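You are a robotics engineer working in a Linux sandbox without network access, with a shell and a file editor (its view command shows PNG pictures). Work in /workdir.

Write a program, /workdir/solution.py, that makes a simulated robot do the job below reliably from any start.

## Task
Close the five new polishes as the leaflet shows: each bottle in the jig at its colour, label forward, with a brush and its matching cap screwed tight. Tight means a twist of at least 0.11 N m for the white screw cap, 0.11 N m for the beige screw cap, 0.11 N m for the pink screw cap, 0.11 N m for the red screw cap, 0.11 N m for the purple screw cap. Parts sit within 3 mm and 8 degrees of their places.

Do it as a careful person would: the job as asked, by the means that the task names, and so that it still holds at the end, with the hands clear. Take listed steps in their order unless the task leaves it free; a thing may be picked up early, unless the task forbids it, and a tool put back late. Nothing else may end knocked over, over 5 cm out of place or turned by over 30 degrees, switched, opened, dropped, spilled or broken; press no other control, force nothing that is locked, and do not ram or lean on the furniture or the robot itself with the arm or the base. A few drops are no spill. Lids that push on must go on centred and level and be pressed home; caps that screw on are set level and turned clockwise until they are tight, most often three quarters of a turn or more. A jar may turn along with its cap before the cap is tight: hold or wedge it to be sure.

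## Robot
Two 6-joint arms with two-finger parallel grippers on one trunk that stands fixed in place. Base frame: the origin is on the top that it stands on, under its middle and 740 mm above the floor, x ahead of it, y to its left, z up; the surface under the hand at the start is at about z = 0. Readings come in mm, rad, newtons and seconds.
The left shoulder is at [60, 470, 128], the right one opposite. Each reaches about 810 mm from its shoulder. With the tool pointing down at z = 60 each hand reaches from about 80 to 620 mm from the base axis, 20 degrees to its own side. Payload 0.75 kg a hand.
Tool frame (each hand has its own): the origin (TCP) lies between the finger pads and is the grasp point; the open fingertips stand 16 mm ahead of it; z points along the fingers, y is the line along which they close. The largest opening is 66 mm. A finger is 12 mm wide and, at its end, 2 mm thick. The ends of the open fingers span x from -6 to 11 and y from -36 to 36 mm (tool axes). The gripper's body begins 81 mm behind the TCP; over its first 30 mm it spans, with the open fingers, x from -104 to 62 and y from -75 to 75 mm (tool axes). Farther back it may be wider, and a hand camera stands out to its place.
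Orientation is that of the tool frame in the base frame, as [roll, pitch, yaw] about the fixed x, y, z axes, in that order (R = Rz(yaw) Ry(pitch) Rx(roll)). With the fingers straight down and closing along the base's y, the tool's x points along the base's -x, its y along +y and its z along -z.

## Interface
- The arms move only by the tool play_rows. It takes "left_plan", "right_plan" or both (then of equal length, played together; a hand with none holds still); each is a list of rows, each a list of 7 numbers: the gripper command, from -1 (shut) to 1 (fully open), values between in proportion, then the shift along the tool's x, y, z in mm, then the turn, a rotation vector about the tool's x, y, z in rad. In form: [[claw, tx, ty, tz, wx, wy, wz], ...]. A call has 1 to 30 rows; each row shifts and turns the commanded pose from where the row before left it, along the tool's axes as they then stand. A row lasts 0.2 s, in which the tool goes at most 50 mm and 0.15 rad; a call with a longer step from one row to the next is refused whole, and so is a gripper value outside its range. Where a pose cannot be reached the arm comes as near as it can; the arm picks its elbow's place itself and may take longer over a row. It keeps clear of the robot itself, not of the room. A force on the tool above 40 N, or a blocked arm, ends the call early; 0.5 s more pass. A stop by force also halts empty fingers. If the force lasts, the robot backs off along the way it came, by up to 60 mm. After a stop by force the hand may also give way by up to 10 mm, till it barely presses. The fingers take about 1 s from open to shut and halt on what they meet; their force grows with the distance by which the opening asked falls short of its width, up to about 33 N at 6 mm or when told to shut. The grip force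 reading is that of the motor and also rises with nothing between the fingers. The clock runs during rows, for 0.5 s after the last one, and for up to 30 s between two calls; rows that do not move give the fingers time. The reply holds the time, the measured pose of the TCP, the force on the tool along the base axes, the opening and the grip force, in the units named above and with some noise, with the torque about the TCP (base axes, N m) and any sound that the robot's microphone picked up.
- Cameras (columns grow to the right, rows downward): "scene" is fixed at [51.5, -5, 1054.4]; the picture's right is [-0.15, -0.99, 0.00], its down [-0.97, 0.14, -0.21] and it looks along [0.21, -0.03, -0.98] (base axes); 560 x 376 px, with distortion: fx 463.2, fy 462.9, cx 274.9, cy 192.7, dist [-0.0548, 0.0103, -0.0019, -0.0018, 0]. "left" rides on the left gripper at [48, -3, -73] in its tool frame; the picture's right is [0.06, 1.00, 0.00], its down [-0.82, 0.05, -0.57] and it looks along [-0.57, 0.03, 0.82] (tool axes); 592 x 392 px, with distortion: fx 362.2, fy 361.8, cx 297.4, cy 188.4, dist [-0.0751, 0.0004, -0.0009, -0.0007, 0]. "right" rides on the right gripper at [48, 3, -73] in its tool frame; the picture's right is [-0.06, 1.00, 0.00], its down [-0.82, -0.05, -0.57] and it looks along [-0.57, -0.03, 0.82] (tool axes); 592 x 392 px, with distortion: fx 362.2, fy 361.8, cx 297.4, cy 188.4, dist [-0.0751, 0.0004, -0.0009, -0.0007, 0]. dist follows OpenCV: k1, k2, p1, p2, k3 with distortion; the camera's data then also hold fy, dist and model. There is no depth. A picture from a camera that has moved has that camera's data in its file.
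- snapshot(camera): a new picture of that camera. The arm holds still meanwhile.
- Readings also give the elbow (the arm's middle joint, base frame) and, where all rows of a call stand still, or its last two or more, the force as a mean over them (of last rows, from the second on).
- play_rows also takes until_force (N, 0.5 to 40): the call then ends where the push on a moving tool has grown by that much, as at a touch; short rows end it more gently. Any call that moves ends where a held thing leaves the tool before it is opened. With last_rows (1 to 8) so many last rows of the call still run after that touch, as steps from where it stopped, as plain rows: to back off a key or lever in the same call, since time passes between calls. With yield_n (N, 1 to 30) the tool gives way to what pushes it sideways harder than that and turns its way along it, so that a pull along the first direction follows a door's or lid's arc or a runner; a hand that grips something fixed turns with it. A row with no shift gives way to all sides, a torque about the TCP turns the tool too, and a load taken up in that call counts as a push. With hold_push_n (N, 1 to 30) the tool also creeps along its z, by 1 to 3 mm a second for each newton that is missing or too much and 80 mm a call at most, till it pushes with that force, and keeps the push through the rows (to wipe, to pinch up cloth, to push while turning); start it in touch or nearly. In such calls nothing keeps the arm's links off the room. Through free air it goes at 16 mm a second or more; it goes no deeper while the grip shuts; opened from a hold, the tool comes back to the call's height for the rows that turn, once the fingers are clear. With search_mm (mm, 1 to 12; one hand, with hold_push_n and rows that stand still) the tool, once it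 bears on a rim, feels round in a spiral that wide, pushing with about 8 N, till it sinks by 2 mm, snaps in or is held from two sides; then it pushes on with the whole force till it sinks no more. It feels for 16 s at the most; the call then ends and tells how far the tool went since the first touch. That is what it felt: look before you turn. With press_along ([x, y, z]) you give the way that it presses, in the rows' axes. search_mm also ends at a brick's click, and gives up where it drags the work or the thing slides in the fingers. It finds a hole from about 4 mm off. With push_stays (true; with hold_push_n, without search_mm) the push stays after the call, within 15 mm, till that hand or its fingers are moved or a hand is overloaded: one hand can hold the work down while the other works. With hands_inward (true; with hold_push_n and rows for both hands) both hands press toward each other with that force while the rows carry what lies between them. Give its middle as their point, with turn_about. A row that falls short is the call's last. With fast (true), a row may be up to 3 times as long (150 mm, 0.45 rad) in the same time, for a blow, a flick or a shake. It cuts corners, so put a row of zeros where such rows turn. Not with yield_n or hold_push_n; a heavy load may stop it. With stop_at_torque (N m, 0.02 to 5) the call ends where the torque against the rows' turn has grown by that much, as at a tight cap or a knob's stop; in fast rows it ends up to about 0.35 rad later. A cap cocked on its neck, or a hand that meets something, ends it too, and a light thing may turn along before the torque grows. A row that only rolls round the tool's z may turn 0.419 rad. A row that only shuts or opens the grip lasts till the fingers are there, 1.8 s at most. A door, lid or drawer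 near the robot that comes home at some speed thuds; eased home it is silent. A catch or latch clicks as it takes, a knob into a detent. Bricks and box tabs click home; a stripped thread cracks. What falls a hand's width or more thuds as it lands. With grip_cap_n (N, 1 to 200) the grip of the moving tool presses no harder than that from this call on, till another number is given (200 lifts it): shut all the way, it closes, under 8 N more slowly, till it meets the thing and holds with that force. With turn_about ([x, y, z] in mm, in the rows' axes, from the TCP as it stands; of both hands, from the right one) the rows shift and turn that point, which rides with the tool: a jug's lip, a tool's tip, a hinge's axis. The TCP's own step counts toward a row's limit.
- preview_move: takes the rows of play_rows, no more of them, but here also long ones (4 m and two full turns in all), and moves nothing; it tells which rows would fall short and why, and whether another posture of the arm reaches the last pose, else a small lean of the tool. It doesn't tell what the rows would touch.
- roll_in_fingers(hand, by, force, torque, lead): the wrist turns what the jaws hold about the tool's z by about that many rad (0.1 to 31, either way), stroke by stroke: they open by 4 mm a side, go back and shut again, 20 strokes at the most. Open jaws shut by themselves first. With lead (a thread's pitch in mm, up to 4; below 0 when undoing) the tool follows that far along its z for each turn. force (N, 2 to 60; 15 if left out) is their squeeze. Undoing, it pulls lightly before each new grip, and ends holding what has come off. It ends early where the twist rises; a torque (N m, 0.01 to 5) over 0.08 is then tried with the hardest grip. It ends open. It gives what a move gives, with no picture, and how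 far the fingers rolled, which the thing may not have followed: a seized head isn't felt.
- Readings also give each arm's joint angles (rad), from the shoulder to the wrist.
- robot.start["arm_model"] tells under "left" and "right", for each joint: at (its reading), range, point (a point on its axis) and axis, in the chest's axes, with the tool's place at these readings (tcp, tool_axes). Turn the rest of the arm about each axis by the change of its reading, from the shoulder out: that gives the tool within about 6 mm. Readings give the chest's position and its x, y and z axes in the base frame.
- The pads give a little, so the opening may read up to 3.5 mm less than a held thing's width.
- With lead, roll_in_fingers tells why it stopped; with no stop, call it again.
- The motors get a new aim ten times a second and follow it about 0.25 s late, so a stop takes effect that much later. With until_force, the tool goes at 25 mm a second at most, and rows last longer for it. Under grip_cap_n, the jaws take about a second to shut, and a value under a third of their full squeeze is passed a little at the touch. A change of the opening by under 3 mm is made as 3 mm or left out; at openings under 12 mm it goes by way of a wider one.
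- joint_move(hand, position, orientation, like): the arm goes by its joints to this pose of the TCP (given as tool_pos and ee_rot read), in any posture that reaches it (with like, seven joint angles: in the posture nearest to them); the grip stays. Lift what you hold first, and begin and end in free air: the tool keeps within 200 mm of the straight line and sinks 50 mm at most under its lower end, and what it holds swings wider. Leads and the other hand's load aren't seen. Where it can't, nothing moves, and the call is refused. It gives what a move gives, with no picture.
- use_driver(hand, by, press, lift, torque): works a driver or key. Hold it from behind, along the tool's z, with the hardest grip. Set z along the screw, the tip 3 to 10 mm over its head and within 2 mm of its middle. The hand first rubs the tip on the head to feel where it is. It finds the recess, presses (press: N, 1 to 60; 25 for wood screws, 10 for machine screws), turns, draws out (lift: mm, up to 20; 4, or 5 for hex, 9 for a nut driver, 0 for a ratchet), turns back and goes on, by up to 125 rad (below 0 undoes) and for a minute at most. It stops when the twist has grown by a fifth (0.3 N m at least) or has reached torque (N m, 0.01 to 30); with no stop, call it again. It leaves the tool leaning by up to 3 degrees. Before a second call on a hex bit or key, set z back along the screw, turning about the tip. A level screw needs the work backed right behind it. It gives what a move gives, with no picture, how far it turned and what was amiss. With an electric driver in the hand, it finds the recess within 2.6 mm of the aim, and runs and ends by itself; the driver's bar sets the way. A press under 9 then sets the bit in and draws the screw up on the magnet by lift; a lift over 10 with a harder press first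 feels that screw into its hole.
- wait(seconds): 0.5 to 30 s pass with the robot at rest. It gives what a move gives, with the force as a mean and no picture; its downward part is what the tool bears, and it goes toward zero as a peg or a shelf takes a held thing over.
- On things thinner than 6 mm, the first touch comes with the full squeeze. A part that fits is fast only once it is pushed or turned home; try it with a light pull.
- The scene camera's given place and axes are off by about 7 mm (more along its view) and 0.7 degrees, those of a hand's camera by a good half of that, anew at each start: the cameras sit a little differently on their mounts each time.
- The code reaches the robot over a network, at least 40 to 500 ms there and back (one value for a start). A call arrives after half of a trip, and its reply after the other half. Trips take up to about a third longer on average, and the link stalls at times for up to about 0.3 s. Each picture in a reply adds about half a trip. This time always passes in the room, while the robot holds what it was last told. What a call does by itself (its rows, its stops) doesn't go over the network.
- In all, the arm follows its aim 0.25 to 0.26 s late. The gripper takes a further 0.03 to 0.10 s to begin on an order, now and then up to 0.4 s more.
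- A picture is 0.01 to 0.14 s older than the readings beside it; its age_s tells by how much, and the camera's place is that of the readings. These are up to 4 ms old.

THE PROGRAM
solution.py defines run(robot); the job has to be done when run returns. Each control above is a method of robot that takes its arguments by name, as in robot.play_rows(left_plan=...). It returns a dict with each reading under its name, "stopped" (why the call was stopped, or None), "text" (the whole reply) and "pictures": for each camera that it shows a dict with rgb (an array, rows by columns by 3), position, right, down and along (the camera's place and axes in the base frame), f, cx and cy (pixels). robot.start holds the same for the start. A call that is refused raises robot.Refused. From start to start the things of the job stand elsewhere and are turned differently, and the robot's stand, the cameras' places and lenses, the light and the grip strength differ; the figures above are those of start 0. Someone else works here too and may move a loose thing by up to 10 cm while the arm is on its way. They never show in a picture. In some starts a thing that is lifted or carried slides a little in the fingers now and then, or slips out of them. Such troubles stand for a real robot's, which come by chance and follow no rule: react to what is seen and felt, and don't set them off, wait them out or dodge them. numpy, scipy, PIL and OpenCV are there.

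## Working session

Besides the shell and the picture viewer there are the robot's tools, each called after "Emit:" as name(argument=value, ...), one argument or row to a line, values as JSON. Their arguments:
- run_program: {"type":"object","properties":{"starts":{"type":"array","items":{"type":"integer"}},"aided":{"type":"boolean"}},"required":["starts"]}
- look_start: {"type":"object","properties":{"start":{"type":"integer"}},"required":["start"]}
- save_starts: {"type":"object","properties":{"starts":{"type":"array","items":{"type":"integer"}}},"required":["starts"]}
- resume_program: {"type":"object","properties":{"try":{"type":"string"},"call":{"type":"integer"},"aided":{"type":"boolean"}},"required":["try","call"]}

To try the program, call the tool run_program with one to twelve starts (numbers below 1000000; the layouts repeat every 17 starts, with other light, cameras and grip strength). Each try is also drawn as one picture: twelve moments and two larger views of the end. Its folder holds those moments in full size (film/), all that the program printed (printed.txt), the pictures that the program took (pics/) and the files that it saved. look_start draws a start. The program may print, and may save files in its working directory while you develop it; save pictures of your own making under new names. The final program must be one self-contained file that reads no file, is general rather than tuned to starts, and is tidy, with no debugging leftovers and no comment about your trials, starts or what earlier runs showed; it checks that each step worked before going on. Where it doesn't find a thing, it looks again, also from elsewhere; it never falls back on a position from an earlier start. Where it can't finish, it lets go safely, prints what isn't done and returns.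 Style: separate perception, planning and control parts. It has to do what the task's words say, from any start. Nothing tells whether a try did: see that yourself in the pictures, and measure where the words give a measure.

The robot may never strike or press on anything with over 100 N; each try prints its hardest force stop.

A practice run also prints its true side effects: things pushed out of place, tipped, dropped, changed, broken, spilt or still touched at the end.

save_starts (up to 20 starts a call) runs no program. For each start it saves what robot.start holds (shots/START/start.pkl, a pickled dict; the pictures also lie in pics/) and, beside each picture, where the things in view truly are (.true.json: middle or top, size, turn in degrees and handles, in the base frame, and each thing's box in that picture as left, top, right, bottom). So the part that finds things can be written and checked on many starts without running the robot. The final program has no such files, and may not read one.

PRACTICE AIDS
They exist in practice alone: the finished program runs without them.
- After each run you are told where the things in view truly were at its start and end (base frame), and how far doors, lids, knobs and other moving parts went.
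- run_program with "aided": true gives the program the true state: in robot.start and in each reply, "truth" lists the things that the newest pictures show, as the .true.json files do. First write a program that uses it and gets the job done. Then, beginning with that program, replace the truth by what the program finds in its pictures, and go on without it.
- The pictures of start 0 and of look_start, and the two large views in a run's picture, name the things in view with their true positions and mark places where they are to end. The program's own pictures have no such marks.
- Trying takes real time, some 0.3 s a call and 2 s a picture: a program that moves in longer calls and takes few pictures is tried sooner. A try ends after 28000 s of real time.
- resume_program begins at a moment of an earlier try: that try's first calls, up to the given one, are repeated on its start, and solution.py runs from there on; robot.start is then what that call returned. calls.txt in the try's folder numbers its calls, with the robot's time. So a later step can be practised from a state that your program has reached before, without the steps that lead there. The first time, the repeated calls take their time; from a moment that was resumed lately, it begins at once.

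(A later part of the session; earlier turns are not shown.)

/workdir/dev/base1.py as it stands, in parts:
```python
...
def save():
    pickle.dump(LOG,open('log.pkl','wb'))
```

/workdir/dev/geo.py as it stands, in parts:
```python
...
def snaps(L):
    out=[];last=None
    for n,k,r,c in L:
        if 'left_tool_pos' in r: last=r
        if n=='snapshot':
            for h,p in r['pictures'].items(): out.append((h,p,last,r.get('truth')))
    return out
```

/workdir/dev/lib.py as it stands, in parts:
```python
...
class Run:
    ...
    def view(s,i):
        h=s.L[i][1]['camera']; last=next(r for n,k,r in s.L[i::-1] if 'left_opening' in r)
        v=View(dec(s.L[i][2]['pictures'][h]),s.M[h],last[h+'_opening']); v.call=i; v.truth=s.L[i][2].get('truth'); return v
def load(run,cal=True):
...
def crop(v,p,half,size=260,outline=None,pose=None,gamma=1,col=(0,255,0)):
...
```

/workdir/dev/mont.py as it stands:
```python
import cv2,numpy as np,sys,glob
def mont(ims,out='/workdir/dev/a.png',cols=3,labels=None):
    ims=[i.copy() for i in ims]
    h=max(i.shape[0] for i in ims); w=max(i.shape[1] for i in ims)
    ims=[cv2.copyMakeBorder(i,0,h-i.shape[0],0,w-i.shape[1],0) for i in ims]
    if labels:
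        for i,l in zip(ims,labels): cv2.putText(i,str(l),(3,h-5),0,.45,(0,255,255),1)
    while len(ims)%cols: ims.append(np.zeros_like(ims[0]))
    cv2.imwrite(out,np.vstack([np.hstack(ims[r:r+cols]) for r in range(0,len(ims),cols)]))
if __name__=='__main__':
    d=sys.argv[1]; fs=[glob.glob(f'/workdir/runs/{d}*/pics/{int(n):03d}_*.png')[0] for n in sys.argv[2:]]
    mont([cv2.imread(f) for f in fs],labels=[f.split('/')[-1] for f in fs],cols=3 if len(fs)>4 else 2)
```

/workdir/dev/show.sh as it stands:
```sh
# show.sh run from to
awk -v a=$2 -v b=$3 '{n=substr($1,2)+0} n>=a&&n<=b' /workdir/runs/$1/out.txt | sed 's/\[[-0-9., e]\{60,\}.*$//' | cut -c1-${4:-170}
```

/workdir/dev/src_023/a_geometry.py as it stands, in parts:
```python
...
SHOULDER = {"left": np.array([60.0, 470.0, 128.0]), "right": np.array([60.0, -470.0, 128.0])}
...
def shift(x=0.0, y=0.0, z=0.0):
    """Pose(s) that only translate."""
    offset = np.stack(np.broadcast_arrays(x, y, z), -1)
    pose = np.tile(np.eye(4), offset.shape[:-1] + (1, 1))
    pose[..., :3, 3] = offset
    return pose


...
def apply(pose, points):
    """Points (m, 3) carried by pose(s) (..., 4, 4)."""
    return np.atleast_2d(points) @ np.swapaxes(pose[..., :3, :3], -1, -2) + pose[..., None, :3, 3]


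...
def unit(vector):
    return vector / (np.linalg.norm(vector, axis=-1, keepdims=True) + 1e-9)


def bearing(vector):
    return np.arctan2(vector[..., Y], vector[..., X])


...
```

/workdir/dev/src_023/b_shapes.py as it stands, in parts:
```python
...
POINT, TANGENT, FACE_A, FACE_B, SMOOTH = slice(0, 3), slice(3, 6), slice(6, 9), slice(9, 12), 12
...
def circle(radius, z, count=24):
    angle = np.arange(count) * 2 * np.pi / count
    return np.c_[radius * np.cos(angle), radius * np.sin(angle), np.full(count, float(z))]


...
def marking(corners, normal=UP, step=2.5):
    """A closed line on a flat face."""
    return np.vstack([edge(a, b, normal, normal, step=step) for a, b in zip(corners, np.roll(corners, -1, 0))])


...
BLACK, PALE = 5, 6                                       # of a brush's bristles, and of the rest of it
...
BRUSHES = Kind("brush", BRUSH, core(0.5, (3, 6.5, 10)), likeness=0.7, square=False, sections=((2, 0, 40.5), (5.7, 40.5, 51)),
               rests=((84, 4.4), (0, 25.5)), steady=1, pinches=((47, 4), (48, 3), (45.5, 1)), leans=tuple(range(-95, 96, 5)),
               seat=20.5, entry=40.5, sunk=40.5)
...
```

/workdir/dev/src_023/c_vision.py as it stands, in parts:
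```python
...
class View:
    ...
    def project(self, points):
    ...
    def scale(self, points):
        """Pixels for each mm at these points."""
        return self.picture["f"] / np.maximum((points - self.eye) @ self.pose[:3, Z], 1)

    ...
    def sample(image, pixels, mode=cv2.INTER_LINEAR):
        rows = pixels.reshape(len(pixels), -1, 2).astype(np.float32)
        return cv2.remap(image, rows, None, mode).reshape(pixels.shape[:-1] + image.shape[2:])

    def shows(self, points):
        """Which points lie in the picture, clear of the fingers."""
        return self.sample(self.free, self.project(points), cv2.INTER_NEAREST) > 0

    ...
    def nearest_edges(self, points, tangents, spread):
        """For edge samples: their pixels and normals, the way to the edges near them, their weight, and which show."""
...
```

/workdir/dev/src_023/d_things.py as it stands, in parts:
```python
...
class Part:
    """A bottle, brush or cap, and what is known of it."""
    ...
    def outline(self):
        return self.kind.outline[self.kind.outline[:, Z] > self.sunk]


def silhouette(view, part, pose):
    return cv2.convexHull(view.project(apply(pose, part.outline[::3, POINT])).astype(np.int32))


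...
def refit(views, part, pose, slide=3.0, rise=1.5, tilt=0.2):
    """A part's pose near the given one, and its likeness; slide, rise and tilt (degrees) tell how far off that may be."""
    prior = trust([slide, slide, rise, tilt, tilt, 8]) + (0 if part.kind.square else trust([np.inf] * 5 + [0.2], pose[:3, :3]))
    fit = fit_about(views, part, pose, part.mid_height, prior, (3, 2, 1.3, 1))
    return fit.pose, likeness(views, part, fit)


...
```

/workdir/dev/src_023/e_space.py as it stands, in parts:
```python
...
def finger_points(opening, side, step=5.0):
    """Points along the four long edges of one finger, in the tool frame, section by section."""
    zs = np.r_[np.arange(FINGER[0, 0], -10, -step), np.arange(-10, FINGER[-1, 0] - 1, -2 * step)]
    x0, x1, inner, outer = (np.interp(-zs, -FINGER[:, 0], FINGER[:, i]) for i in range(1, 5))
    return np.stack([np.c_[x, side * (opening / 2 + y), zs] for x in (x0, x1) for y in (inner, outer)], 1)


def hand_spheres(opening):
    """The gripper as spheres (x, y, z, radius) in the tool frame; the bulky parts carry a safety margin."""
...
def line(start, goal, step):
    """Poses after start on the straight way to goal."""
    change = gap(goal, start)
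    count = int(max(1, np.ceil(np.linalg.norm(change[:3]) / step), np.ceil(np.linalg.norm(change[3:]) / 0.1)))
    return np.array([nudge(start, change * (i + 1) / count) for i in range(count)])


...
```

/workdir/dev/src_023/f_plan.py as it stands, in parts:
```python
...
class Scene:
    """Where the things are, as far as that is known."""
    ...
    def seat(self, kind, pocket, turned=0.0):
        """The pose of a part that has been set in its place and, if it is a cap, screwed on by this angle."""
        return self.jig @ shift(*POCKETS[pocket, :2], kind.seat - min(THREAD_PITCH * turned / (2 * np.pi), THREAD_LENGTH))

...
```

View /workdir/dev/a.png

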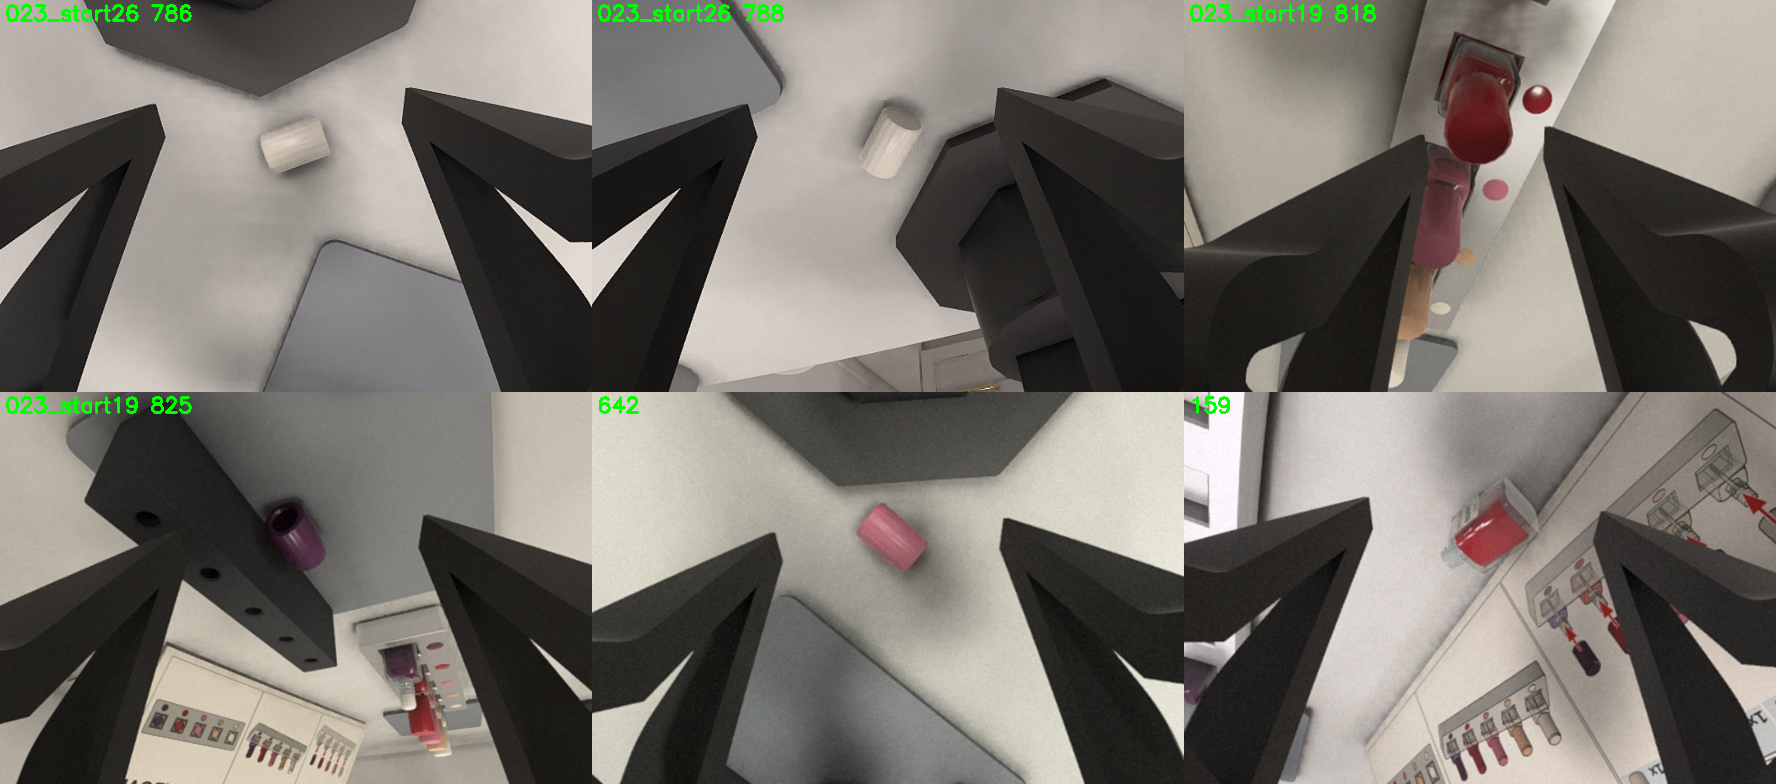

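```bash
cd /workdir/dev; cat > plot.py <<'E'
import cv2,numpy as np
def scatter(x,y,c=None,xl=None,yl=None,size=440,r=2,title=''):
    x,y=np.asarray(x),np.asarray(y); xl=xl or (x.min(),x.max()); yl=yl or (y.min(),y.max())
    im=np.full((size,size,3),255,np.uint8); f=lambda a,b:(int((a-xl[0])/(xl[1]-xl[0])*size),int(size-(b-yl[0])/(yl[1]-yl[0])*size))
    for lim,ax in ((xl,0),(yl,1)):
        st=10**np.floor(np.log10((lim[1]-lim[0])/3)); st*=2 if (lim[1]-lim[0])/st>12 else 1
        for t in np.arange(np.ceil(lim[0]/st)*st,lim[1],st):
            a,b=(f(t,yl[0]),f(t,yl[1])) if ax==0 else (f(xl[0],t),f(xl[1],t)); cv2.line(im,a,b,(220,220,220),1); cv2.putText(im,f'{t:g}',(a[0]+2,a[1]-3),0,0.33,(0,0,0))
    col=np.zeros((len(x),3)) if c is None else cv2.applyColorMap((255*np.clip(c,0,1)).astype(np.uint8)[:,None],cv2.COLORMAP_JET)[:,0]
    for a,b,k in zip(x,y,col): cv2.circle(im,f(a,b),r,tuple(map(int,k)),-1)
    cv2.putText(im,title,(40,15),0,0.5,(0,0,200)); return im
E
cat > t72.py <<'E'
from lib import *
from plot import scatter
B,F=pickle.load(open('guard.pkl','rb')); c=SHOULDER['right']*[1,1,0]
p=np.array([a[:3,3]-c for w,a,b in B]); lean=np.array([np.arccos(-a[Z,Z]) for w,a,b in B])
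ims=[scatter(np.hypot(p[:,0],p[:,1]),p[:,2],lean/1.5,(90,220),(0,130),title='r,z'),scatter(p[:,0],p[:,1],p[:,2]/130,(-40,220),(-40,220),title='xy')]
pts=np.vstack([apply(a,np.vstack([finger_points(w,s).reshape(-1,3) for s in (-1,1)]))-c for w,a in [(w,a) for w,a,b in B]+F])
ims.append(scatter(np.hypot(pts[:,0],pts[:,1]),pts[:,2],None,(60,200),(0,140),r=0))
for lo,hi in ((0,25),(30,55),(60,85)):
    s=(pts[:,2]>lo)&(pts[:,2]<hi); ims.append(scatter(pts[s,0],pts[s,1],None,(-40,200),(-40,200),r=0,title=f'{lo}'))
cv2.imwrite('a.png',np.vstack([np.hstack(ims[:3]),np.hstack(ims[3:])]))
E
python t72.py
```

```text
(no output)
```

View /workdir/dev/a.png

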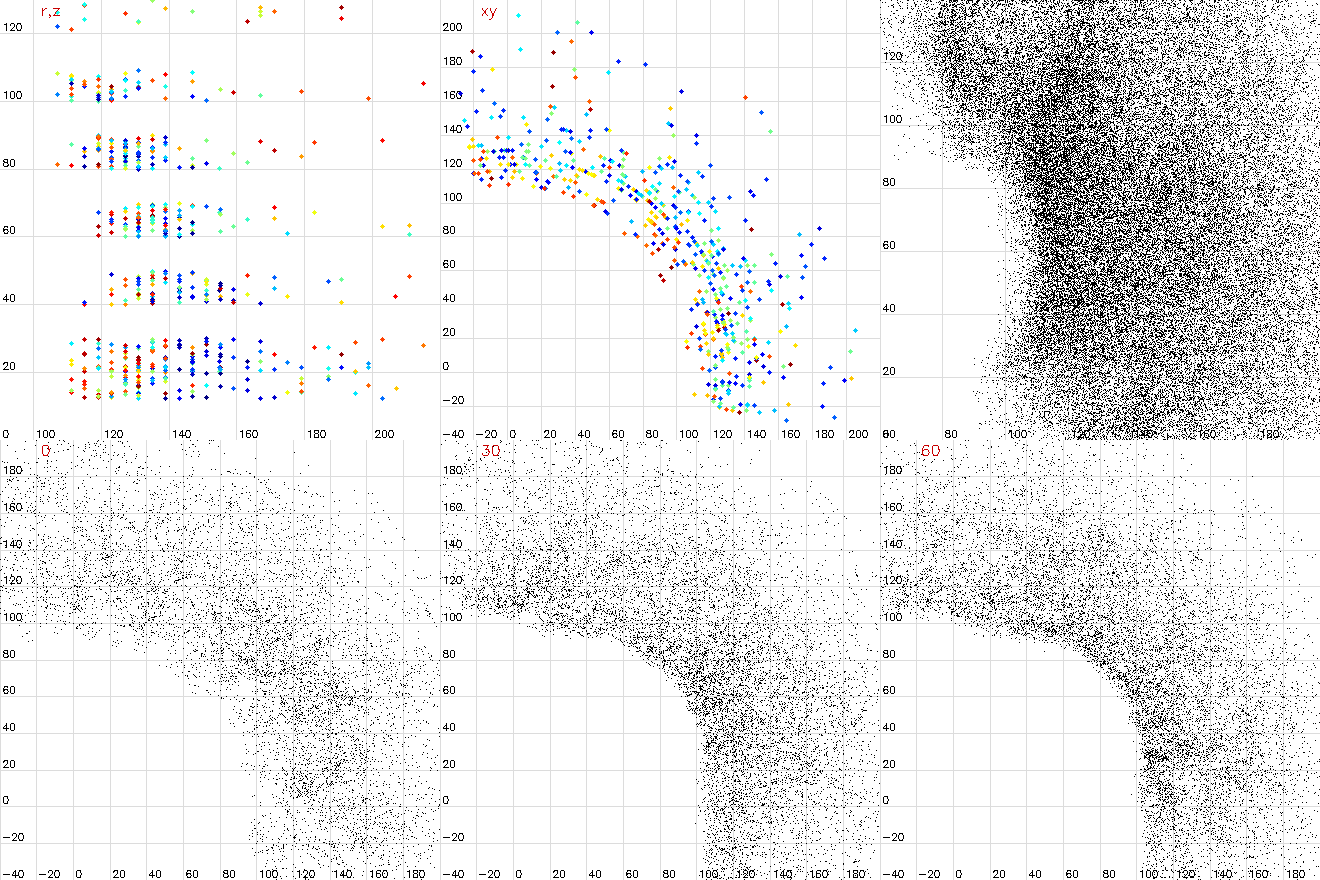

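```bash
cd /workdir/dev; cat > t73.py <<'E'
from lib import *
from plot import scatter
B,F=pickle.load(open('guard.pkl','rb')); c=SHOULDER['right']*[1,1,0]
W=np.array([w for w,a,b in B]); P=np.array([shift(*-c)@(a+b)/2 for w,a,b in B])
def sd(p,b):
    e=np.abs(p-[b[0],b[1],(b[4]+b[5])/2])-[b[2],b[3],(b[5]-b[4])/2]
    return np.linalg.norm(np.maximum(e,0),axis=-1)+np.minimum(e.max(-1),0)
def model(x,P,W,K,KF):
    b=x[:6]; S=x[6:].reshape(-1,4); d=[]
    for i,s in enumerate(S):
        for sg in (1,-1):
            loc=np.c_[np.full(len(P),s[0]),sg*(s[1]+(W/2 if i<KF else 0*W)),np.full(len(P),s[2])]
            d.append(sd(np.einsum('nij,nj->ni',P[:,:3,:3],loc)+P[:,:3,3],b)-s[3])
    return np.min(d,0),np.argmin(d,0)//2
for KF in (0,3):
    x0=np.r_[0,0,85,85,15,65, 2,8 if KF else 22,5,22, 0,12 if KF else 28,-20,28, 0,18 if KF else 30,-50,35, 0,55,-87,35, 45,0,-78,30, -90,0,-110,35, 0,0,-150,60]
    r=least_squares(lambda x:np.r_[model(x,P,W,7,KF)[0],(x-x0)*0.03],x0,loss='soft_l1',f_scale=1.5)
    d,k=model(r.x,P,W,7,KF); print(KF,r.x[:6],'\n',np.c_[r.x[6:].reshape(-1,4),np.bincount(k,minlength=7)],np.percentile(np.abs(d),[50,80,95]),d[W==66].mean(),d[W==66].std(),d[W==31].std())
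E
python t73.py
```

```text
0 [-12.48 -10.38  29.94  24.76  76.25  39.02] 
 [[   1.33   15.22    6.02  104.87  291.  ]
 [  30.33   48.97  -22.98   81.29   92.  ]
 [  -0.65   23.18  -47.74  120.34   93.  ]
 [  -1.66   51.47  -89.2   121.1    60.  ]
 [  48.29  -18.52  -88.29   98.31   28.  ]
 [ -91.14   26.95 -103.98   96.13   22.  ]
 [  -0.61    7.01 -149.52   65.01    0.  ]] [ 3.04  7.09 12.05] 5.196232674490188 6.386046422568945 5.112221859359951
3 [-12.7   -7.5   31.86  22.76  72.29  42.48] 
 [[   1.38   -2.08    4.19  103.21  325.  ]
 [  22.25   25.4   -32.33   90.19  113.  ]
 [ -15.29   20.8   -54.26  105.83   42.  ]
 [  -1.1    55.75  -92.18  115.51   51.  ]
 [  44.86  -20.67  -86.88   97.31   38.  ]
 [ -96.04   -0.   -131.04  116.31   17.  ]
 [   6.53 -101.95 -219.85   60.      0.  ]] [2.57 5.61 9.37] -0.5789156168537098 4.037679773418305 4.947999333706042
```

```bash
cd /workdir/dev; cat > t74.py <<'E'
from lib import *
from plot import scatter
B,F=pickle.load(open('guard.pkl','rb')); c=SHOULDER['right']*[1,1,0]
W=np.array([w for w,a,b in B]); P=np.array([shift(*-c)@(a+b)/2 for w,a,b in B])
rng=np.random.default_rng(0)
def model(x,nb,KF):
    Bs=x[:4*nb].reshape(-1,4); S=x[4*nb:].reshape(-1,4)
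    loc=np.zeros((len(P),len(S),2,3))
    for j,sg in enumerate((1,-1)):
        loc[:,:,j]=S[:,:3]*[1,sg,1]; loc[:,:KF,j,1]+=sg*W[:,None]/2
    pts=np.einsum('nij,nkj->nki',P[:,:3,:3],loc.reshape(len(P),-1,3))+P[:,None,:3,3]
    d=np.linalg.norm(pts[:,:,None]-Bs[:,:3],axis=-1)-Bs[:,3]-np.repeat(S[:,3],2)[:,None]
    k=d.reshape(len(P),-1).argmin(1); return d.min((1,2)),k//nb//2,k%nb
best=None
for trial in range(8):
    nb=7
    b0=np.array([[70*np.cos(a),70*np.sin(a),45,40] for a in np.radians([-20,10,35,60,85,110])]+[[0,0,130,60]])+rng.normal(size=(7,4))*[10,10,15,3]
    x0=np.r_[b0.ravel(), 2,4,8,12, 2,8,-8,16, 0,12,-25,22, 0,18,-50,28, 0,55,-87,30,0,25,-87,30, 45,0,-78,22, -90,0,-110,25, 0,0,-150,50]
    r=least_squares(lambda x:np.r_[model(x,nb,4)[0],(x-x0)*0.02],x0,loss='soft_l1',f_scale=1.5,max_nfev=60)
    print(r.cost)
    if best is None or r.cost<best.cost: best=r
r=best; d,k,kb=model(r.x,nb,4)
print(np.c_[r.x[:4*nb].reshape(-1,4),np.bincount(kb,minlength=nb)]); print(np.c_[r.x[4*nb:].reshape(-1,4),np.bincount(k,minlength=9)],np.percentile(np.abs(d),[50,80,95]),d[W==66].mean(),d[W==66].std(),d[W==31].std())
E
python t74.py
```

```text
1391.2754490657123
1341.7615847830161
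1376.151009576718
1353.4391739777238
1532.8020426383398
1243.844931394314
1334.5745526224346
1241.5027232440677
[[ 55.62 -26.43  59.94  44.3   69.  ]
 [ 56.54  20.38  57.45  40.5   93.  ]
 [ 53.41  37.87  59.9   39.36 183.  ]
 [ 40.7   56.01  59.75  31.35  89.  ]
 [-18.57  45.46  68.51  52.38  83.  ]
 [-20.41  59.15  54.85  40.33  38.  ]
 [-11.34 -11.56 109.86  58.    31.  ]]
[[   2.46   -0.9     7.65   19.19  234.  ]
 [  -8.2     5.8   -10.49   18.08   51.  ]
 [  12.02   11.51  -15.47   15.36   82.  ]
 [   1.25    9.88  -58.38   38.83  107.  ]
 [  -2.04   48.77  -90.01   39.67   61.  ]
 [  -0.     25.    -87.     30.      0.  ]
 [  86.31  -19.32  -69.8   -16.83   22.  ]
 [ -88.41   11.71 -107.54   25.32   27.  ]
 [   4.65   -2.91 -155.16   51.5     2.  ]] [1.63 3.47 6.01] -0.302808304578615 2.722451816271799 3.269073139262185
```

```bash
cd /workdir/dev; cat > t75.py <<'E'
from lib import *
from plot import scatter
B,F=pickle.load(open('guard.pkl','rb')); c=SHOULDER['right']*[1,1,0]
W=np.array([w for w,a,b in B]); P=np.array([shift(*-c)@(a+b)/2 for w,a,b in B])
def sd(p,b):
    e=np.abs(p-[b[0],b[1],(b[4]+b[5])/2])-[b[2],b[3],(b[5]-b[4])/2]
    return np.linalg.norm(np.maximum(e,0),axis=-1)+np.minimum(e.max(-1),0)-b[6]
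HS={w:hand_spheres(w) for w in (31,66)}
pts=np.array([apply(p,HS[w][:,:3]) for p,w in zip(P,W)]); rad=HS[31][:,3]; nf=len(rad)-29; print(len(rad),HS[31][nf-1:nf+1])
def model(x):
    extra=np.where(np.arange(len(rad))<nf,x[7]*np.clip(-HS[31][:,2]+16,0,80)/80,x[8])
    d=np.minimum(sd(pts,x[:7]),np.linalg.norm(pts-[0,0,x[9]],axis=-1)-x[10])-rad-extra
    return d.min(1),d.argmin(1)
x0=np.r_[0,0,50,50,35,45,50,0,0,130,70]
r=least_squares(lambda x:np.r_[model(x)[0],(x-x0)*0.02],x0,loss='soft_l1',f_scale=1.5); d,k=model(r.x)
print(r.cost,r.x,np.percentile(d,[2,10,25,50,75,90,98]))
az=np.degrees(bearing(P[:,:3,3])); pt=pts[np.arange(len(P)),k]
ims=[scatter(np.degrees(bearing(pt)),d,pt[:,2]/130,(-20,120),(-15,25),title='az'),scatter(pt[:,2],d,HS[31][k,2]/-130,(-10,180),(-15,25),title='z'),scatter(HS[31][k,2],d,(HS[31][k,0]+30)/60,(-150,20),(-15,25),title='tool z')]
cv2.imwrite('a.png',np.hstack(ims))
E
python t75.py
```

```text
183 [[ -0.5  45.5 -60.    3. ]
 [ -0.5  22.5 -70.    3. ]]
2218.243365133971 [-15.82  -4.26  37.57  21.31  75.66  41.01  89.51  -5.94  -9.61 121.48  53.68] [-10.33  -5.66  -3.     0.11   2.57   5.13   9.71]
```

View /workdir/dev/a.png

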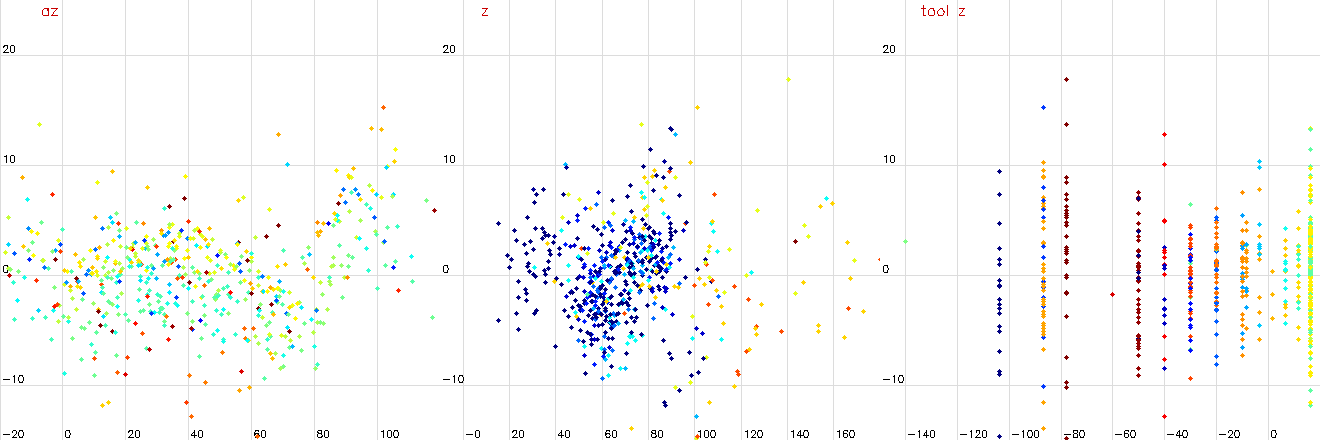

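```bash
cd /workdir/dev; grep -n "cannot be set" ../runs/023_start100006/out.txt; n=$(grep -m1 "cannot be set" ../runs/023_start100006/out.txt | sed 's/\[\([0-9]*\).*/\1/'); sh show.sh 023_start100006 $((n-45)) $((n+60)) | grep -v -E "centre|descend|stroke|creep|alt " | cut -c1-150| head -50;  n=$(grep -m1 "brush cannot be set" ../runs/023_start100006/out.txt | sed 's/\[\([0-9]*\).*/\1/'); sh show.sh 023_start100006 $((n-25)) $((n+60)) | grep -v -E "centre|descend|stroke|creep|alt " | cut -c1-150 | head -50
```

```text
242:[296] SETBACK in carry the beige bottle cannot be set the way it is held
243:[298] SETBACK in carry the beige bottle cannot be set the way it is held
244:[300] SETBACK in carry the beige bottle cannot be set the way it is held
490:[636] SETBACK in carry the brush cannot be set the way it is held
491:[638] SETBACK in carry the brush cannot be set the way it is held
492:[639] SETBACK in carry the brush cannot be set the way it is held
[253]   SEAT white bottle [-0.77 -0.56  1.13] 0.77
[253] MOVE beige bottle 1 left -0.0 0.0 1.0 True 3.0 [343.03 267.48  34.25]
[256]   follow beige bottle 10 False 0.0 [ 0.02 -0.04 -0.08] [ 0.02 -0.03 -0.01  0.01  0.11  0.27] 0.81
[259]   follow beige bottle 11 False 0.0 [-0.   -0.07 -0.09] [ 0.01 -0.14 -0.07 -0.01  0.17  0.39] 0.77
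[265]   gripped beige bottle 27.0 [-0.48  0.36 -1.23 -0.12  0.05  0.18]
[265]   LOST beige bottle [343.04 267.37  34.09]
[267]   HOLD beige bottle [-0.49 -0.01  0.56  0.08 -0.43  0.01]  
[269] DROP 14/18 beige bottle [263.83  69.14 114.18]
[270] SETBACK in carry test drop
[273] SETBACK the beige bottle did not get to its place
[278]   search beige bottle [241.08  99.01 256.56] [(array([275., 143.,  14.]), 0.71)]
[282]   CONFIRM beige bottle [274.8  143.69  13.75] 90.0 False 0.67
[282]   evidence beige bottle [-1.6  0.  -1.6  3. ] True
[282] MOVE beige bottle 1 left 30.0 30.0 60.0 True 1.9 [274.8  143.69  13.75]
[285]   follow beige bottle 2 False 89.0 [0.07 0.02 0.54] [-0.08 -1.13 -0.07  0.05  0.    0.13] 0.81
[289]   follow beige bottle 3 False 89.0 [-0.08  0.09 -0.42] [ 0.11  0.81  0.2   0.15 -0.01  0.41] 0.84
[294]   gripped beige bottle 27.0 [-0.11 -0.19  0.09  0.1   0.27  0.2 ]
[294]   LOST beige bottle [274.79 143.8   13.88]
[296]   HOLD beige bottle [-0.19 -0.01 -0.11 -0.01 -0.68  0.01]  
[296] SETBACK in carry the beige bottle cannot be set the way it is held
[298] SETBACK in carry the beige bottle cannot be set the way it is held
[300] SETBACK in carry the beige bottle cannot be set the way it is held
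[303]   HOLD beige bottle [-0.01  0.01 -0.1   0.01 -0.36 -0.02]  
[303]   over 12.0 [ 3.32 -0.79 45.7 ]
[309]   HOLD beige bottle [ 0.12  0.   -0.3   0.01 -0.31 -0.01]  
[309]   over 4.0 [-1.1  -0.62 12.33]
[312]   HOLD beige bottle [ 0.16  0.   -0.37  0.02 -0.31  0.  ]  
[312]   over 4.0 [-0.24  0.51  3.82]
[318] SETBACK the beige bottle had to be put down
[323]   follow beige bottle 0 True 0.0 [1.06 0.16 0.58] [-0.27  0.1   0.25  0.   -0.01  0.52] 0.72
[323]   evidence beige bottle [ 0.   0.  -1.6 -1.6] False
[326]   follow beige bottle 1 True 0.0 [-0.29  0.05  0.26] [-0.06 -0.04 -0.02 -0.05  0.06 -0.04] 0.73
[326]   evidence beige bottle [ 0.85 -1.6  -1.6  -1.6 ] True
[326] MOVE beige bottle 1 left -0.0 0.0 0.0 True 3.0 [190.77 140.21  26.34]
[330]   follow beige bottle 2 False 0.0 [-0.41  0.14 -0.11] [-0.13 -0.07  0.08  0.01 -0.07 -0.54] 0.75
[333]   follow beige bottle 3 False 0.0 [-0.15  0.02 -0.13] [-0.37 -0.11  0.19  0.02 -0.07 -0.01] 0.73
[339]   gripped beige bottle 27.7 [ 0.18  0.37 -1.45  0.05 -0.18  0.16]
[339]   LOST beige bottle [190.21 140.37  26.09]
[341]   HOLD beige bottle [ 0.01 -0.05  0.35 -0.   -0.12 -0.  ]  
[343]   HOLD beige bottle [ 0.    0.    0.01  0.02 -0.05 -0.  ]  
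[343]   AIM [0.08 0.01 0.1 ] 0.69 0.49
[343]   over 26.0 [-0.86  1.46 44.59]
[348]   HOLD beige bottle [ 0.08 -0.02 -0.15  0.07 -0.03 -0.01]  
[348]   AIM [0.08 0.26 0.12] 0.64 0.54
[348]   over 18.0 [-0.63 -0.33 26.53]
[353]   HOLD beige bottle [-0.02  0.02 -0.11  0.01 -0.25  0.01]  
[353]   AIM [-0.26  0.16  0.09] 0.64 0.54
[353]   over 18.0 [ 0.17  0.91 18.23]
[619]   SEAT brush [-0.25  0.03 -0.43] 0.78
[619] MOVE brush 1 left -85.0 95.0 11.0 False 2.3 [385.6  -12.47   4.07]
[622]   follow brush 2 False 84.0 [ 0.06 -0.21  0.43] [ 0.13 -0.26  0.31 -0.01 -0.02 -0.37] 0.67
[626]   follow brush 3 False 84.0 [ 0.01  0.06 -0.07] [ 0.14 -0.08  0.32 -0.   -0.02 -0.42] 0.65
[634]   gripped brush 10.1 [ 0.56  0.24 -3.01  0.35  0.01 -0.32]
[634]   LOST brush [385.67 -12.62   4.43]
[636]   HOLD brush [ 0.8  -0.07 -0.01 -0.   -0.15 -0.01]  
[636] SETBACK in carry the brush cannot be set the way it is held
[638] SETBACK in carry the brush cannot be set the way it is held
[639] SETBACK in carry the brush cannot be set the way it is held
[652] SETBACK the brush had to be put down
[656]   search brush [320.79 -93.05 241.54] [(array([395.,  -5.,   4.]), 0.82)]
[660]   CONFIRM brush [394.99  -4.46   3.74] 84.0 False 0.84
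[660] MOVE brush 1 left -90.0 90.0 6.0 False 2.3 [394.99  -4.46   3.74]
[664]   follow brush 2 False 84.0 [ 0.06 -0.34  0.41] [ 0.21 -0.39  0.25 -0.   -0.01 -0.15] 0.71
[666]   follow brush 3 False 84.0 [ 0.13 -0.19  0.24] [ 0.07 -0.24 -0.11 -0.   -0.02 -0.33] 0.65
[672]   gripped brush 10.1 [ 0.24 -0.43  0.89 -1.1  -0.77  0.08]
[672]   LOST brush [395.17  -5.     4.39]
[674]   HOLD brush [-0.39 -0.02  0.27  0.   -0.01  0.05]  
[676]   HOLD brush [-0.08  0.08  0.33  0.   -0.05 -0.03]  
[676]   over 12.0 [ 1.   -1.86 52.21]
[682]   HOLD brush [-0.08 -0.15  0.55  0.   -0.05  0.01]  
[682]   over 4.0 [ 1.32 -0.24 11.96]
[685]   HOLD brush [-0.16 -0.27  0.58 -0.   -0.03 -0.02]  
[685]   over 4.0 [0.44 0.17 4.49]
[692]   follow brush 0 True 84.0 [-0.69  0.98 -0.05] [-0.03  0.    0.04  0.    0.   -0.01] 0.87
[694]   follow brush 1 True 84.0 [ 0.26  0.08 -0.08] [ 0.16  0.29 -0.27  0.01  0.   -0.14] 0.84
[694] MOVE brush 1 left -65.0 65.0 19.0 True 2.0 [189.58 141.06   4.27]
```

```bash
cd /workdir/dev; sh show.sh 023_start19 503 521 | cut -c1-150;  for s in 18 22; do n=$(grep -m1 "something was moved" ../runs/023_start$s/out.txt | sed 's/\[\([0-9]*\).*/\1/'); sh show.sh 023_start$s $((n-8)) $((n+12)) | grep -v -E "centre|descend|stroke|creep|alt " | cut -c1-150; done; cd ../runs; grep -h -E "FELT" 023_*/out.txt | wc -l; grep -h -E "SCREWED" 023_*/out.txt | awk '{print $5,$6}' | sort | uniq -c; grep -h SEAT 023_*/out.txt | awk '$NF<0.62' | cut -c1-100
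```

```text
[503]   SEAT brush [ 1.28 -0.67  0.48] 0.81
[503] MOVE white cap 0 right 50.0 50.0 40.0 True 2.4 [ 189.03 -243.64   20.4 ]
[507]   follow white cap 3 False 90.0 [-0.61  0.06 -1.03] [ 0.16 -1.54  0.29  0.    0.    0.26] 0.98
[507]   follow red cap 5 False 88.0 [0.12 0.11 0.38] [-0.16  0.49  0.1   0.02  0.02 -0.55] 1.09
[507]   follow purple cap 9 False 90.0 [-0.02 -0.25 -0.08] [-0.46 -1.49  0.14  0.04 -0.    0.64] 0.97
[510]    descend 24 0.6/42.3(+0.7,2N) 0.1/33.3(+0.2,3N) 0.5/24.4(+0.4,3N) [-0.1 -0.   0.2]
[511]   follow white cap 4 False 89.0 [ 0.16 -0.05  0.54] [ 0.16 -3.14  0.71  0.03  0.   -0.11] 0.86
[511]   follow white cap 4 True 90.0 [-0.17  0.06 -0.07] [ 0.46 -2.79  1.02  0.02  0.    1.24] 0.85
[511]   LOST white cap [ 188.42 -243.58   19.38]
[511]   follow purple cap 10 False 89.0 [ 0.27 -0.29 -0.12] [ 0.03 -0.32  0.06 -0.04 -0.    0.1 ] 0.92
[511] SETBACK something was moved near the white cap
[516]   follow red cap 6 False 88.0 [ 0.   -0.04 -0.26] [ 0.06  0.45 -0.72  0.01  0.01  0.11] 1.02
[516]   follow purple cap 11 False 88.0 [ 0.17  0.04 -0.11] [-0.03 -0.4  -0.37  0.01  0.01 -0.42] 0.93
[516]   search white cap [ 163.47 -273.86  256.24] [(array([ 189., -244.,   19.]), 1.11)]
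[520]   CONFIRM white cap [ 189.07 -244.33   20.13] 90.0 False 0.99
[520]   evidence white cap [0.  1.4] True
[520] MOVE white cap 0 right -50.0 50.0 40.0 True 2.5 [ 189.07 -244.33   20.13]
[196]   SEAT pink bottle [-0.14  0.99  0.52] 0.91
[196] MOVE beige bottle 1 left -0.0 0.0 0.0 True 3.0 [346.58 219.49  34.21]
[198]   follow beige bottle 3 False 0.0 [-0.07  0.04  0.09] [ 0.05  0.06  0.01 -0.    0.   -0.33] 0.0
[198]   follow beige bottle 3 True 0.0 [-0.03  0.01  0.02] [ 0.03  0.03  0.   -0.    0.   -0.23] 0.0
[198]   LOST beige bottle [346.58 219.49  34.21]
[198] SETBACK something was moved near the beige bottle
[203]   search beige bottle [313.13 238.85 258.15] [(array([327., 303.,  34.]), 0.82)]
[207]   CONFIRM beige bottle [326.9  303.72  34.08] 1.0 False 0.75
[207]   evidence beige bottle [ 0.   -0.68 -2.    1.6 ] True
[207] MOVE beige bottle 1 left -0.0 0.0 0.0 True 3.0 [326.9  303.72  34.08]
[210]   follow beige bottle 2 False 0.0 [-0.04  0.26  0.13] [ 0.01  0.16  0.16  0.02  0.08 -0.44] 0.84
[113]   follow white bottle 4 False 0.0 [ 0.07  0.07 -0.06] [-0.11 -0.5   0.3   0.05  0.01  0.18] 0.72
[113]   follow beige bottle 3 False 0.0 [ 0.34 -0.05 -0.45] [-0.28 -0.39  0.35 -0.01 -0.01  0.5 ] 0.7
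[113]   follow red bottle 0 True 0.0 [ 0.11 -0.1   0.44] [ 0.2  -0.05  0.22  0.03 -0.02 -1.88] 0.65
[113]   evidence red bottle [ 0.    0.    2.23 -1.94] True
[115]   follow beige bottle 4 False 0.0 [-0.11 -0.09  0.07] [ 0.06 -0.21  0.15  0.02  0.06  0.33] 0.85
[115]   follow pink bottle 0 True 0.0 [ 0.06 -0.17  0.53] [-0.08 -0.17  0.2   0.04 -0.01 -2.98] 0.71
[115]   evidence pink bottle [-1.19  0.    0.   -1.24] False
[115]   follow red bottle 1 True 0.0 [-0.15 -0.12 -0.08] [-0.08  0.12 -0.32  0.05 -0.02  3.22] 0.81
[115]   evidence red bottle [-0.04  0.    2.89 -2.  ] True
[115] MOVE red bottle 3 left -0.0 0.0 0.0 True 3.0 [357.7  371.43  33.74]
[119]   follow white bottle 5 False 0.0 [ 0.04 -0.13  0.05] [-0.23 -0.39 -0.38 -0.07  0.07  0.26] 0.73
[119]   follow beige bottle 5 False 0.0 [0.03 0.05 0.01] [ 0.12 -0.05  0.03 -0.06  0.04  0.07] 0.87
[119]   follow red bottle 2 False 0.0 [-0.02 -0.09  0.14] [ 0.23 -1.38  0.97  0.02 -0.01  0.27] 0.0
[119]   follow red bottle 2 True 0.0 [-0.01 -0.15  0.2 ] [-0.15 -0.94  0.79  0.01 -0.01 -1.12] 0.0
[119]   LOST red bottle [357.7  371.43  33.74]
[119] SETBACK something was moved near the red bottle
[124]   follow beige bottle 6 False 1.0 [-0.05  0.04  0.01] [ 0.07  0.1   0.03  0.01 -0.04  0.57] 0.92
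[124]   follow pink bottle 1 True 0.0 [ 0.06 -0.14  0.02] [-0.04 -0.13 -0.42  0.06 -0.03 -1.38] 0.84
[124]   evidence pink bottle [-1.24  0.    0.   -0.92] False
[124]   search red bottle [320.3  376.96 257.19] [(array([376., 434.,  25.]), 0.7)]
[129]   CONFIRM red bottle [370.64 428.78  33.8 ] 1.0 False 0.73
[129]   evidence red bottle [-0.3  -1.6  -0.63  1.6 ] True
[129] MOVE red bottle 3 left -0.0 0.0 0.0 True 3.0 [370.64 428.78  33.8 ]
22
      1 True 2.01
      1 True 2.05
     10 True 2.06
      7 True 2.07
      7 True 2.08
      4 True 2.09
      3 True 2.1
      2 True 2.11
      1 True 2.12
      4 True 2.13
      1 True 2.14
[525]   SEAT white cap [-0.13  0.79  1.18] 0.5
[1154]   SEAT pink cap [-0.91  0.17  0.61] 0.6
[1277]   SEAT white cap [0.48 0.56 0.24] 0.44
[416]   SEAT brush [-0.29  0.83  0.23] 0.2
[794]   SEAT pink cap [0.71 0.31 0.47] 0.23
[534]   SEAT white cap [-1.21  0.41  0.04] 0.22
[558]   SEAT white cap [-0.12  0.01  0.99] 0.57
[709]   SEAT beige cap [0.64 0.79 0.6 ] 0.59
[857]   SEAT white cap [-0.1  -0.35  1.1 ] 0.57
[513]   SEAT white cap [ 1.   -0.37  0.83] 0.59
```

```bash
cd /workdir/dev; cat > t76.py <<'E'
from lib import *
import re
from plot import scatter
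rows=[]
for s in (18,19,21,22,26,27):
    R=Run(f'023_start{s}'); sc=Scene(); sc.jig=R.jig; ev={}
    for l in R.out.split('\n'):
        m=re.match(r'\[(\d+)\] MOVE (?:\w+ )?(bottle|brush|cap) (\d)',l)
        if m: cur=(m.group(2),int(m.group(3))); ev.setdefault(cur+('move',),int(m.group(1)))
        m=re.match(r'\[(\d+)\]   SEAT',l)
        if m: ev.setdefault(cur+('seat',),int(m.group(1)))
        m=re.match(r'\[(\d+)\]   gripped',l)
        if m: ev.setdefault(cur+('grip',),int(m.group(1)))
    for i in R.snaps[36:]:
        v=None
        for p in range(5):
            if ev['bottle',p,'seat']<=i<ev['brush',p,'grip']: st=0
            elif ev['brush',p,'seat']<=i<ev.get(('cap',p,'grip'),9999): st=1
            else: continue
            v=v or R.view(i)
            b=Part(BRUSHES,BLACK,sc.seat(BRUSHES,p),sunk=BRUSHES.sunk,pocket=p)
            if v.shows(apply(b.pose,b.outline[:,POINT])).mean()<0.5 or v.scale(b.middle)<1.3: continue
            pose,like=refit([v],b,b.pose,slide=1.5,rise=1.0)
            rows.append((st,np.degrees(np.arccos(unit(v.eye-b.middle)[Z])),like,np.linalg.norm(pose[:3,3]-b.pose[:3,3]),ev['brush',p,'seat']==i,v.scale(b.middle)))
A=np.array(rows,float); np.save('brush_seat.npy',A)
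e,f=A[A[:,0]==0],A[A[:,0]==1]
cv2.imwrite('a.png',np.hstack([scatter(e[:,1],e[:,2],e[:,3]/3.5,(0,80),(0,1.2),title='empty'),scatter(f[:,1],f[:,2],f[:,4],(0,80),(0,1.2),title='full')]))
E
python t76.py
```

```text
(no output)
```

View /workdir/dev/a.png

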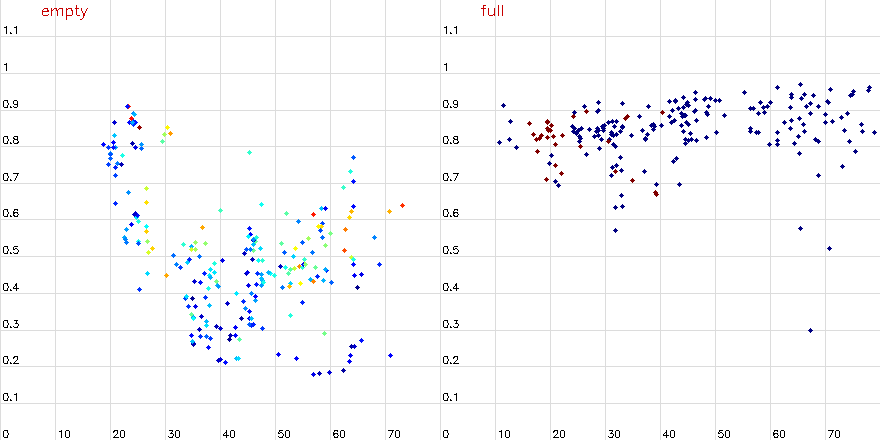

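```bash
cd /workdir/dev; python - <<'E'
s=open('t76.py').read()
a=s.index("            rows.append"); 
s=s[:a]+'''            disc=np.vstack([circle(r,51,12) for r in (1,2.3,3.6)]); lab=v.sample(v.lab,v.project(apply(pose,disc))).astype(float)*0.01
            rough=np.linalg.norm(lab.std(0))
            hull=silhouette(v,b,pose); m=cv2.erode(cv2.fillConvexPoly(np.zeros(v.free.shape,np.uint8),hull,1),np.ones((int(2.4*v.scale(b.middle))|1,)*2))&v.free
            g=np.sqrt(sum(cv2.Sobel(v.lab,cv2.CV_32F,*o,scale=0.01/8)**2 for o in ((1,0),(0,1))).sum(2))*v.scale(b.middle)
            mouth=marking(circle(4.3,50.5),step=1); pts=apply(pose@shift(z=-10.5),mouth[:,POINT]); w=v.nearest_edges(pts,mouth[:,TANGENT]@pose[:3,:3].T,1.0)[3].mean()
            rows.append((st,np.degrees(np.arccos(unit(v.eye-b.middle)[Z])),like,rough,np.median(g[m>0]) if m.any() else 0,w,p,v.scale(b.middle),np.linalg.norm(np.median(lab,0)[1:]),np.median(lab,0)[0]/np.percentile(v.lab[...,0]*0.01,85)))
            if rows[-1][1]<45 and like>0.6: crops[st].append(crop(v,b.middle,14,90))
A=np.array(rows,float); np.save('brush_seat.npy',A)
ims=[]
for k,lim,t in ((3,(0,25),'rough'),(4,(0,20),'grad'),(5,(0,1),'mouth'),(9,(0,1.3),'L')):
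    ims.append(scatter(A[:,1],A[:,k],0.1+0.8*A[:,0],(0,80),lim,title=t,size=360))
rng=np.random.default_rng(0)
cv2.imwrite('a.png',np.vstack([np.hstack(ims)]+[np.hstack([c[i] for i in rng.integers(len(c),size=16)]) for c in (crops[0],crops[0],crops[1],crops[1])]))
'''
open('t77.py','w').write(s.replace('rows=[]','rows=[];crops=[[],[]]'))
E
python t77.py
```

```text
(no output)
```

View /workdir/dev/a.png

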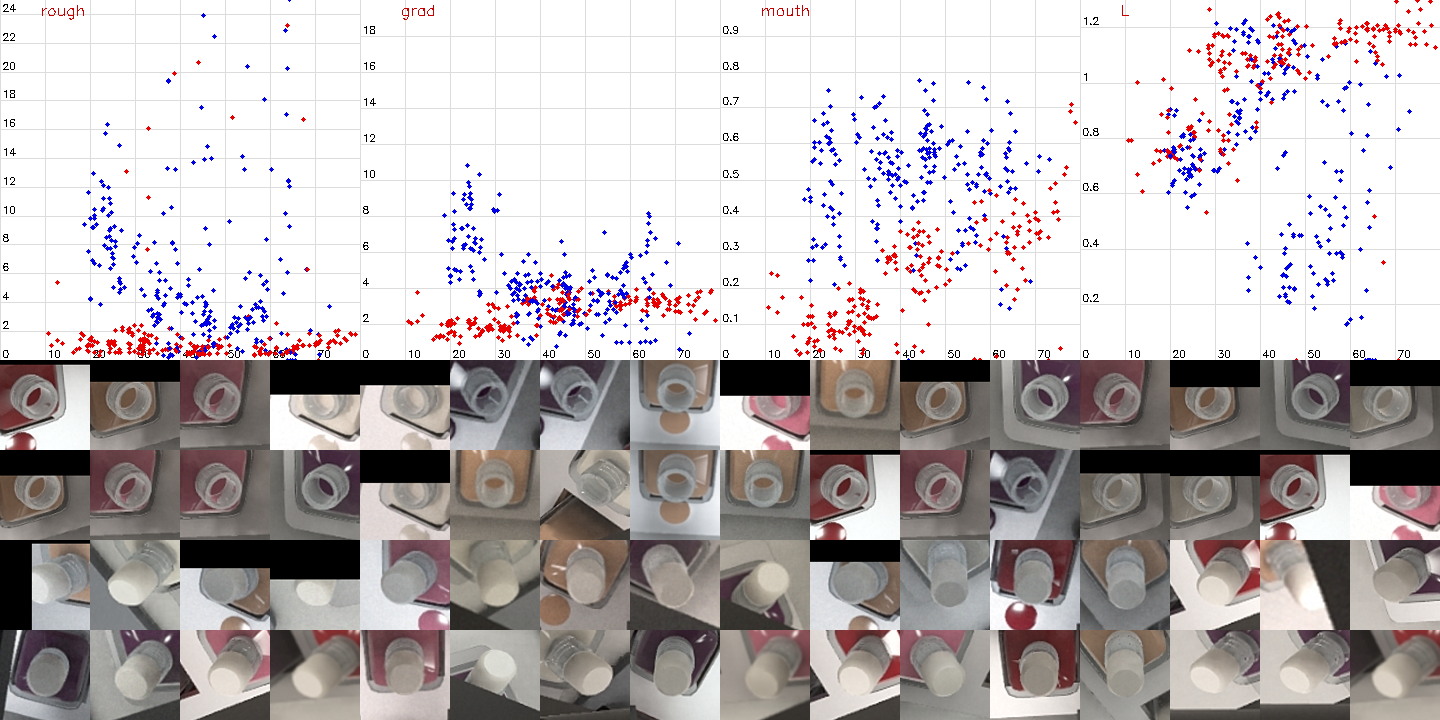

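```bash
cd /workdir/dev; cat ed.py; python - <<'E'
from ed import *
import numpy as np
A=np.load('brush_seat.npy'); c=A[:,2]*np.clip((5-A[:,3])/2.5,0,1)
print('empty',np.sort(c[A[:,0]==0])[-12:].round(2), A[A[:,0]==0][np.argsort(c[A[:,0]==0])[-12:],1].round()); print('full',np.sort(c[A[:,0]==1])[:25].round(2))
m=np.clip((0.65-A[:,5])/0.25,0,1); c=c*m
print('empty',np.sort(c[A[:,0]==0])[-12:].round(2)); print('full',np.sort(c[A[:,0]==1])[:35].round(2),A[A[:,0]==1][np.argsort(c[A[:,0]==1])[:35],1].round())
E
```

```text
def sub(f,a,b,n=1):
    s=open('/workdir/dev/src/'+f).read(); assert s.count(a)>=1,(f,a)
    if n==1: assert s.count(a)==1,(f,a,s.count(a))
    open('/workdir/dev/src/'+f,'w').write(s.replace(a,b))
def between(f,a,b,new):
    s=open('/workdir/dev/src/'+f).read(); assert s.count(a)==1,(f,a,s.count(a)); i=s.index(a); j=len(s) if b is None else s.index(b,i)
    open('/workdir/dev/src/'+f,'w').write(s[:i]+new+s[j:])
empty [0.51 0.51 0.52 0.52 0.53 0.54 0.54 0.55 0.56 0.58 0.62 0.64] [52. 45. 63. 45. 59. 51. 46. 47. 60. 45. 71. 47.]
full [0.   0.   0.   0.   0.   0.   0.   0.   0.   0.   0.   0.   0.   0.
 0.   0.   0.   0.   0.   0.   0.   0.   0.   0.52 0.57]
empty [0.38 0.4  0.42 0.42 0.42 0.42 0.43 0.43 0.46 0.48 0.52 0.54]
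full [0.   0.   0.   0.   0.   0.   0.   0.   0.   0.   0.   0.   0.   0.
 0.   0.   0.   0.   0.   0.   0.   0.   0.   0.   0.   0.   0.   0.
 0.   0.39 0.46 0.52 0.52 0.57 0.57] [39. 38. 39. 39. 68. 48. 64. 13. 46. 52. 44. 33. 33. 43. 33. 79. 78. 81.
 86. 86. 81. 85. 84. 78. 65. 67. 66. 28. 68. 77. 77. 75. 71. 32. 60.]
```

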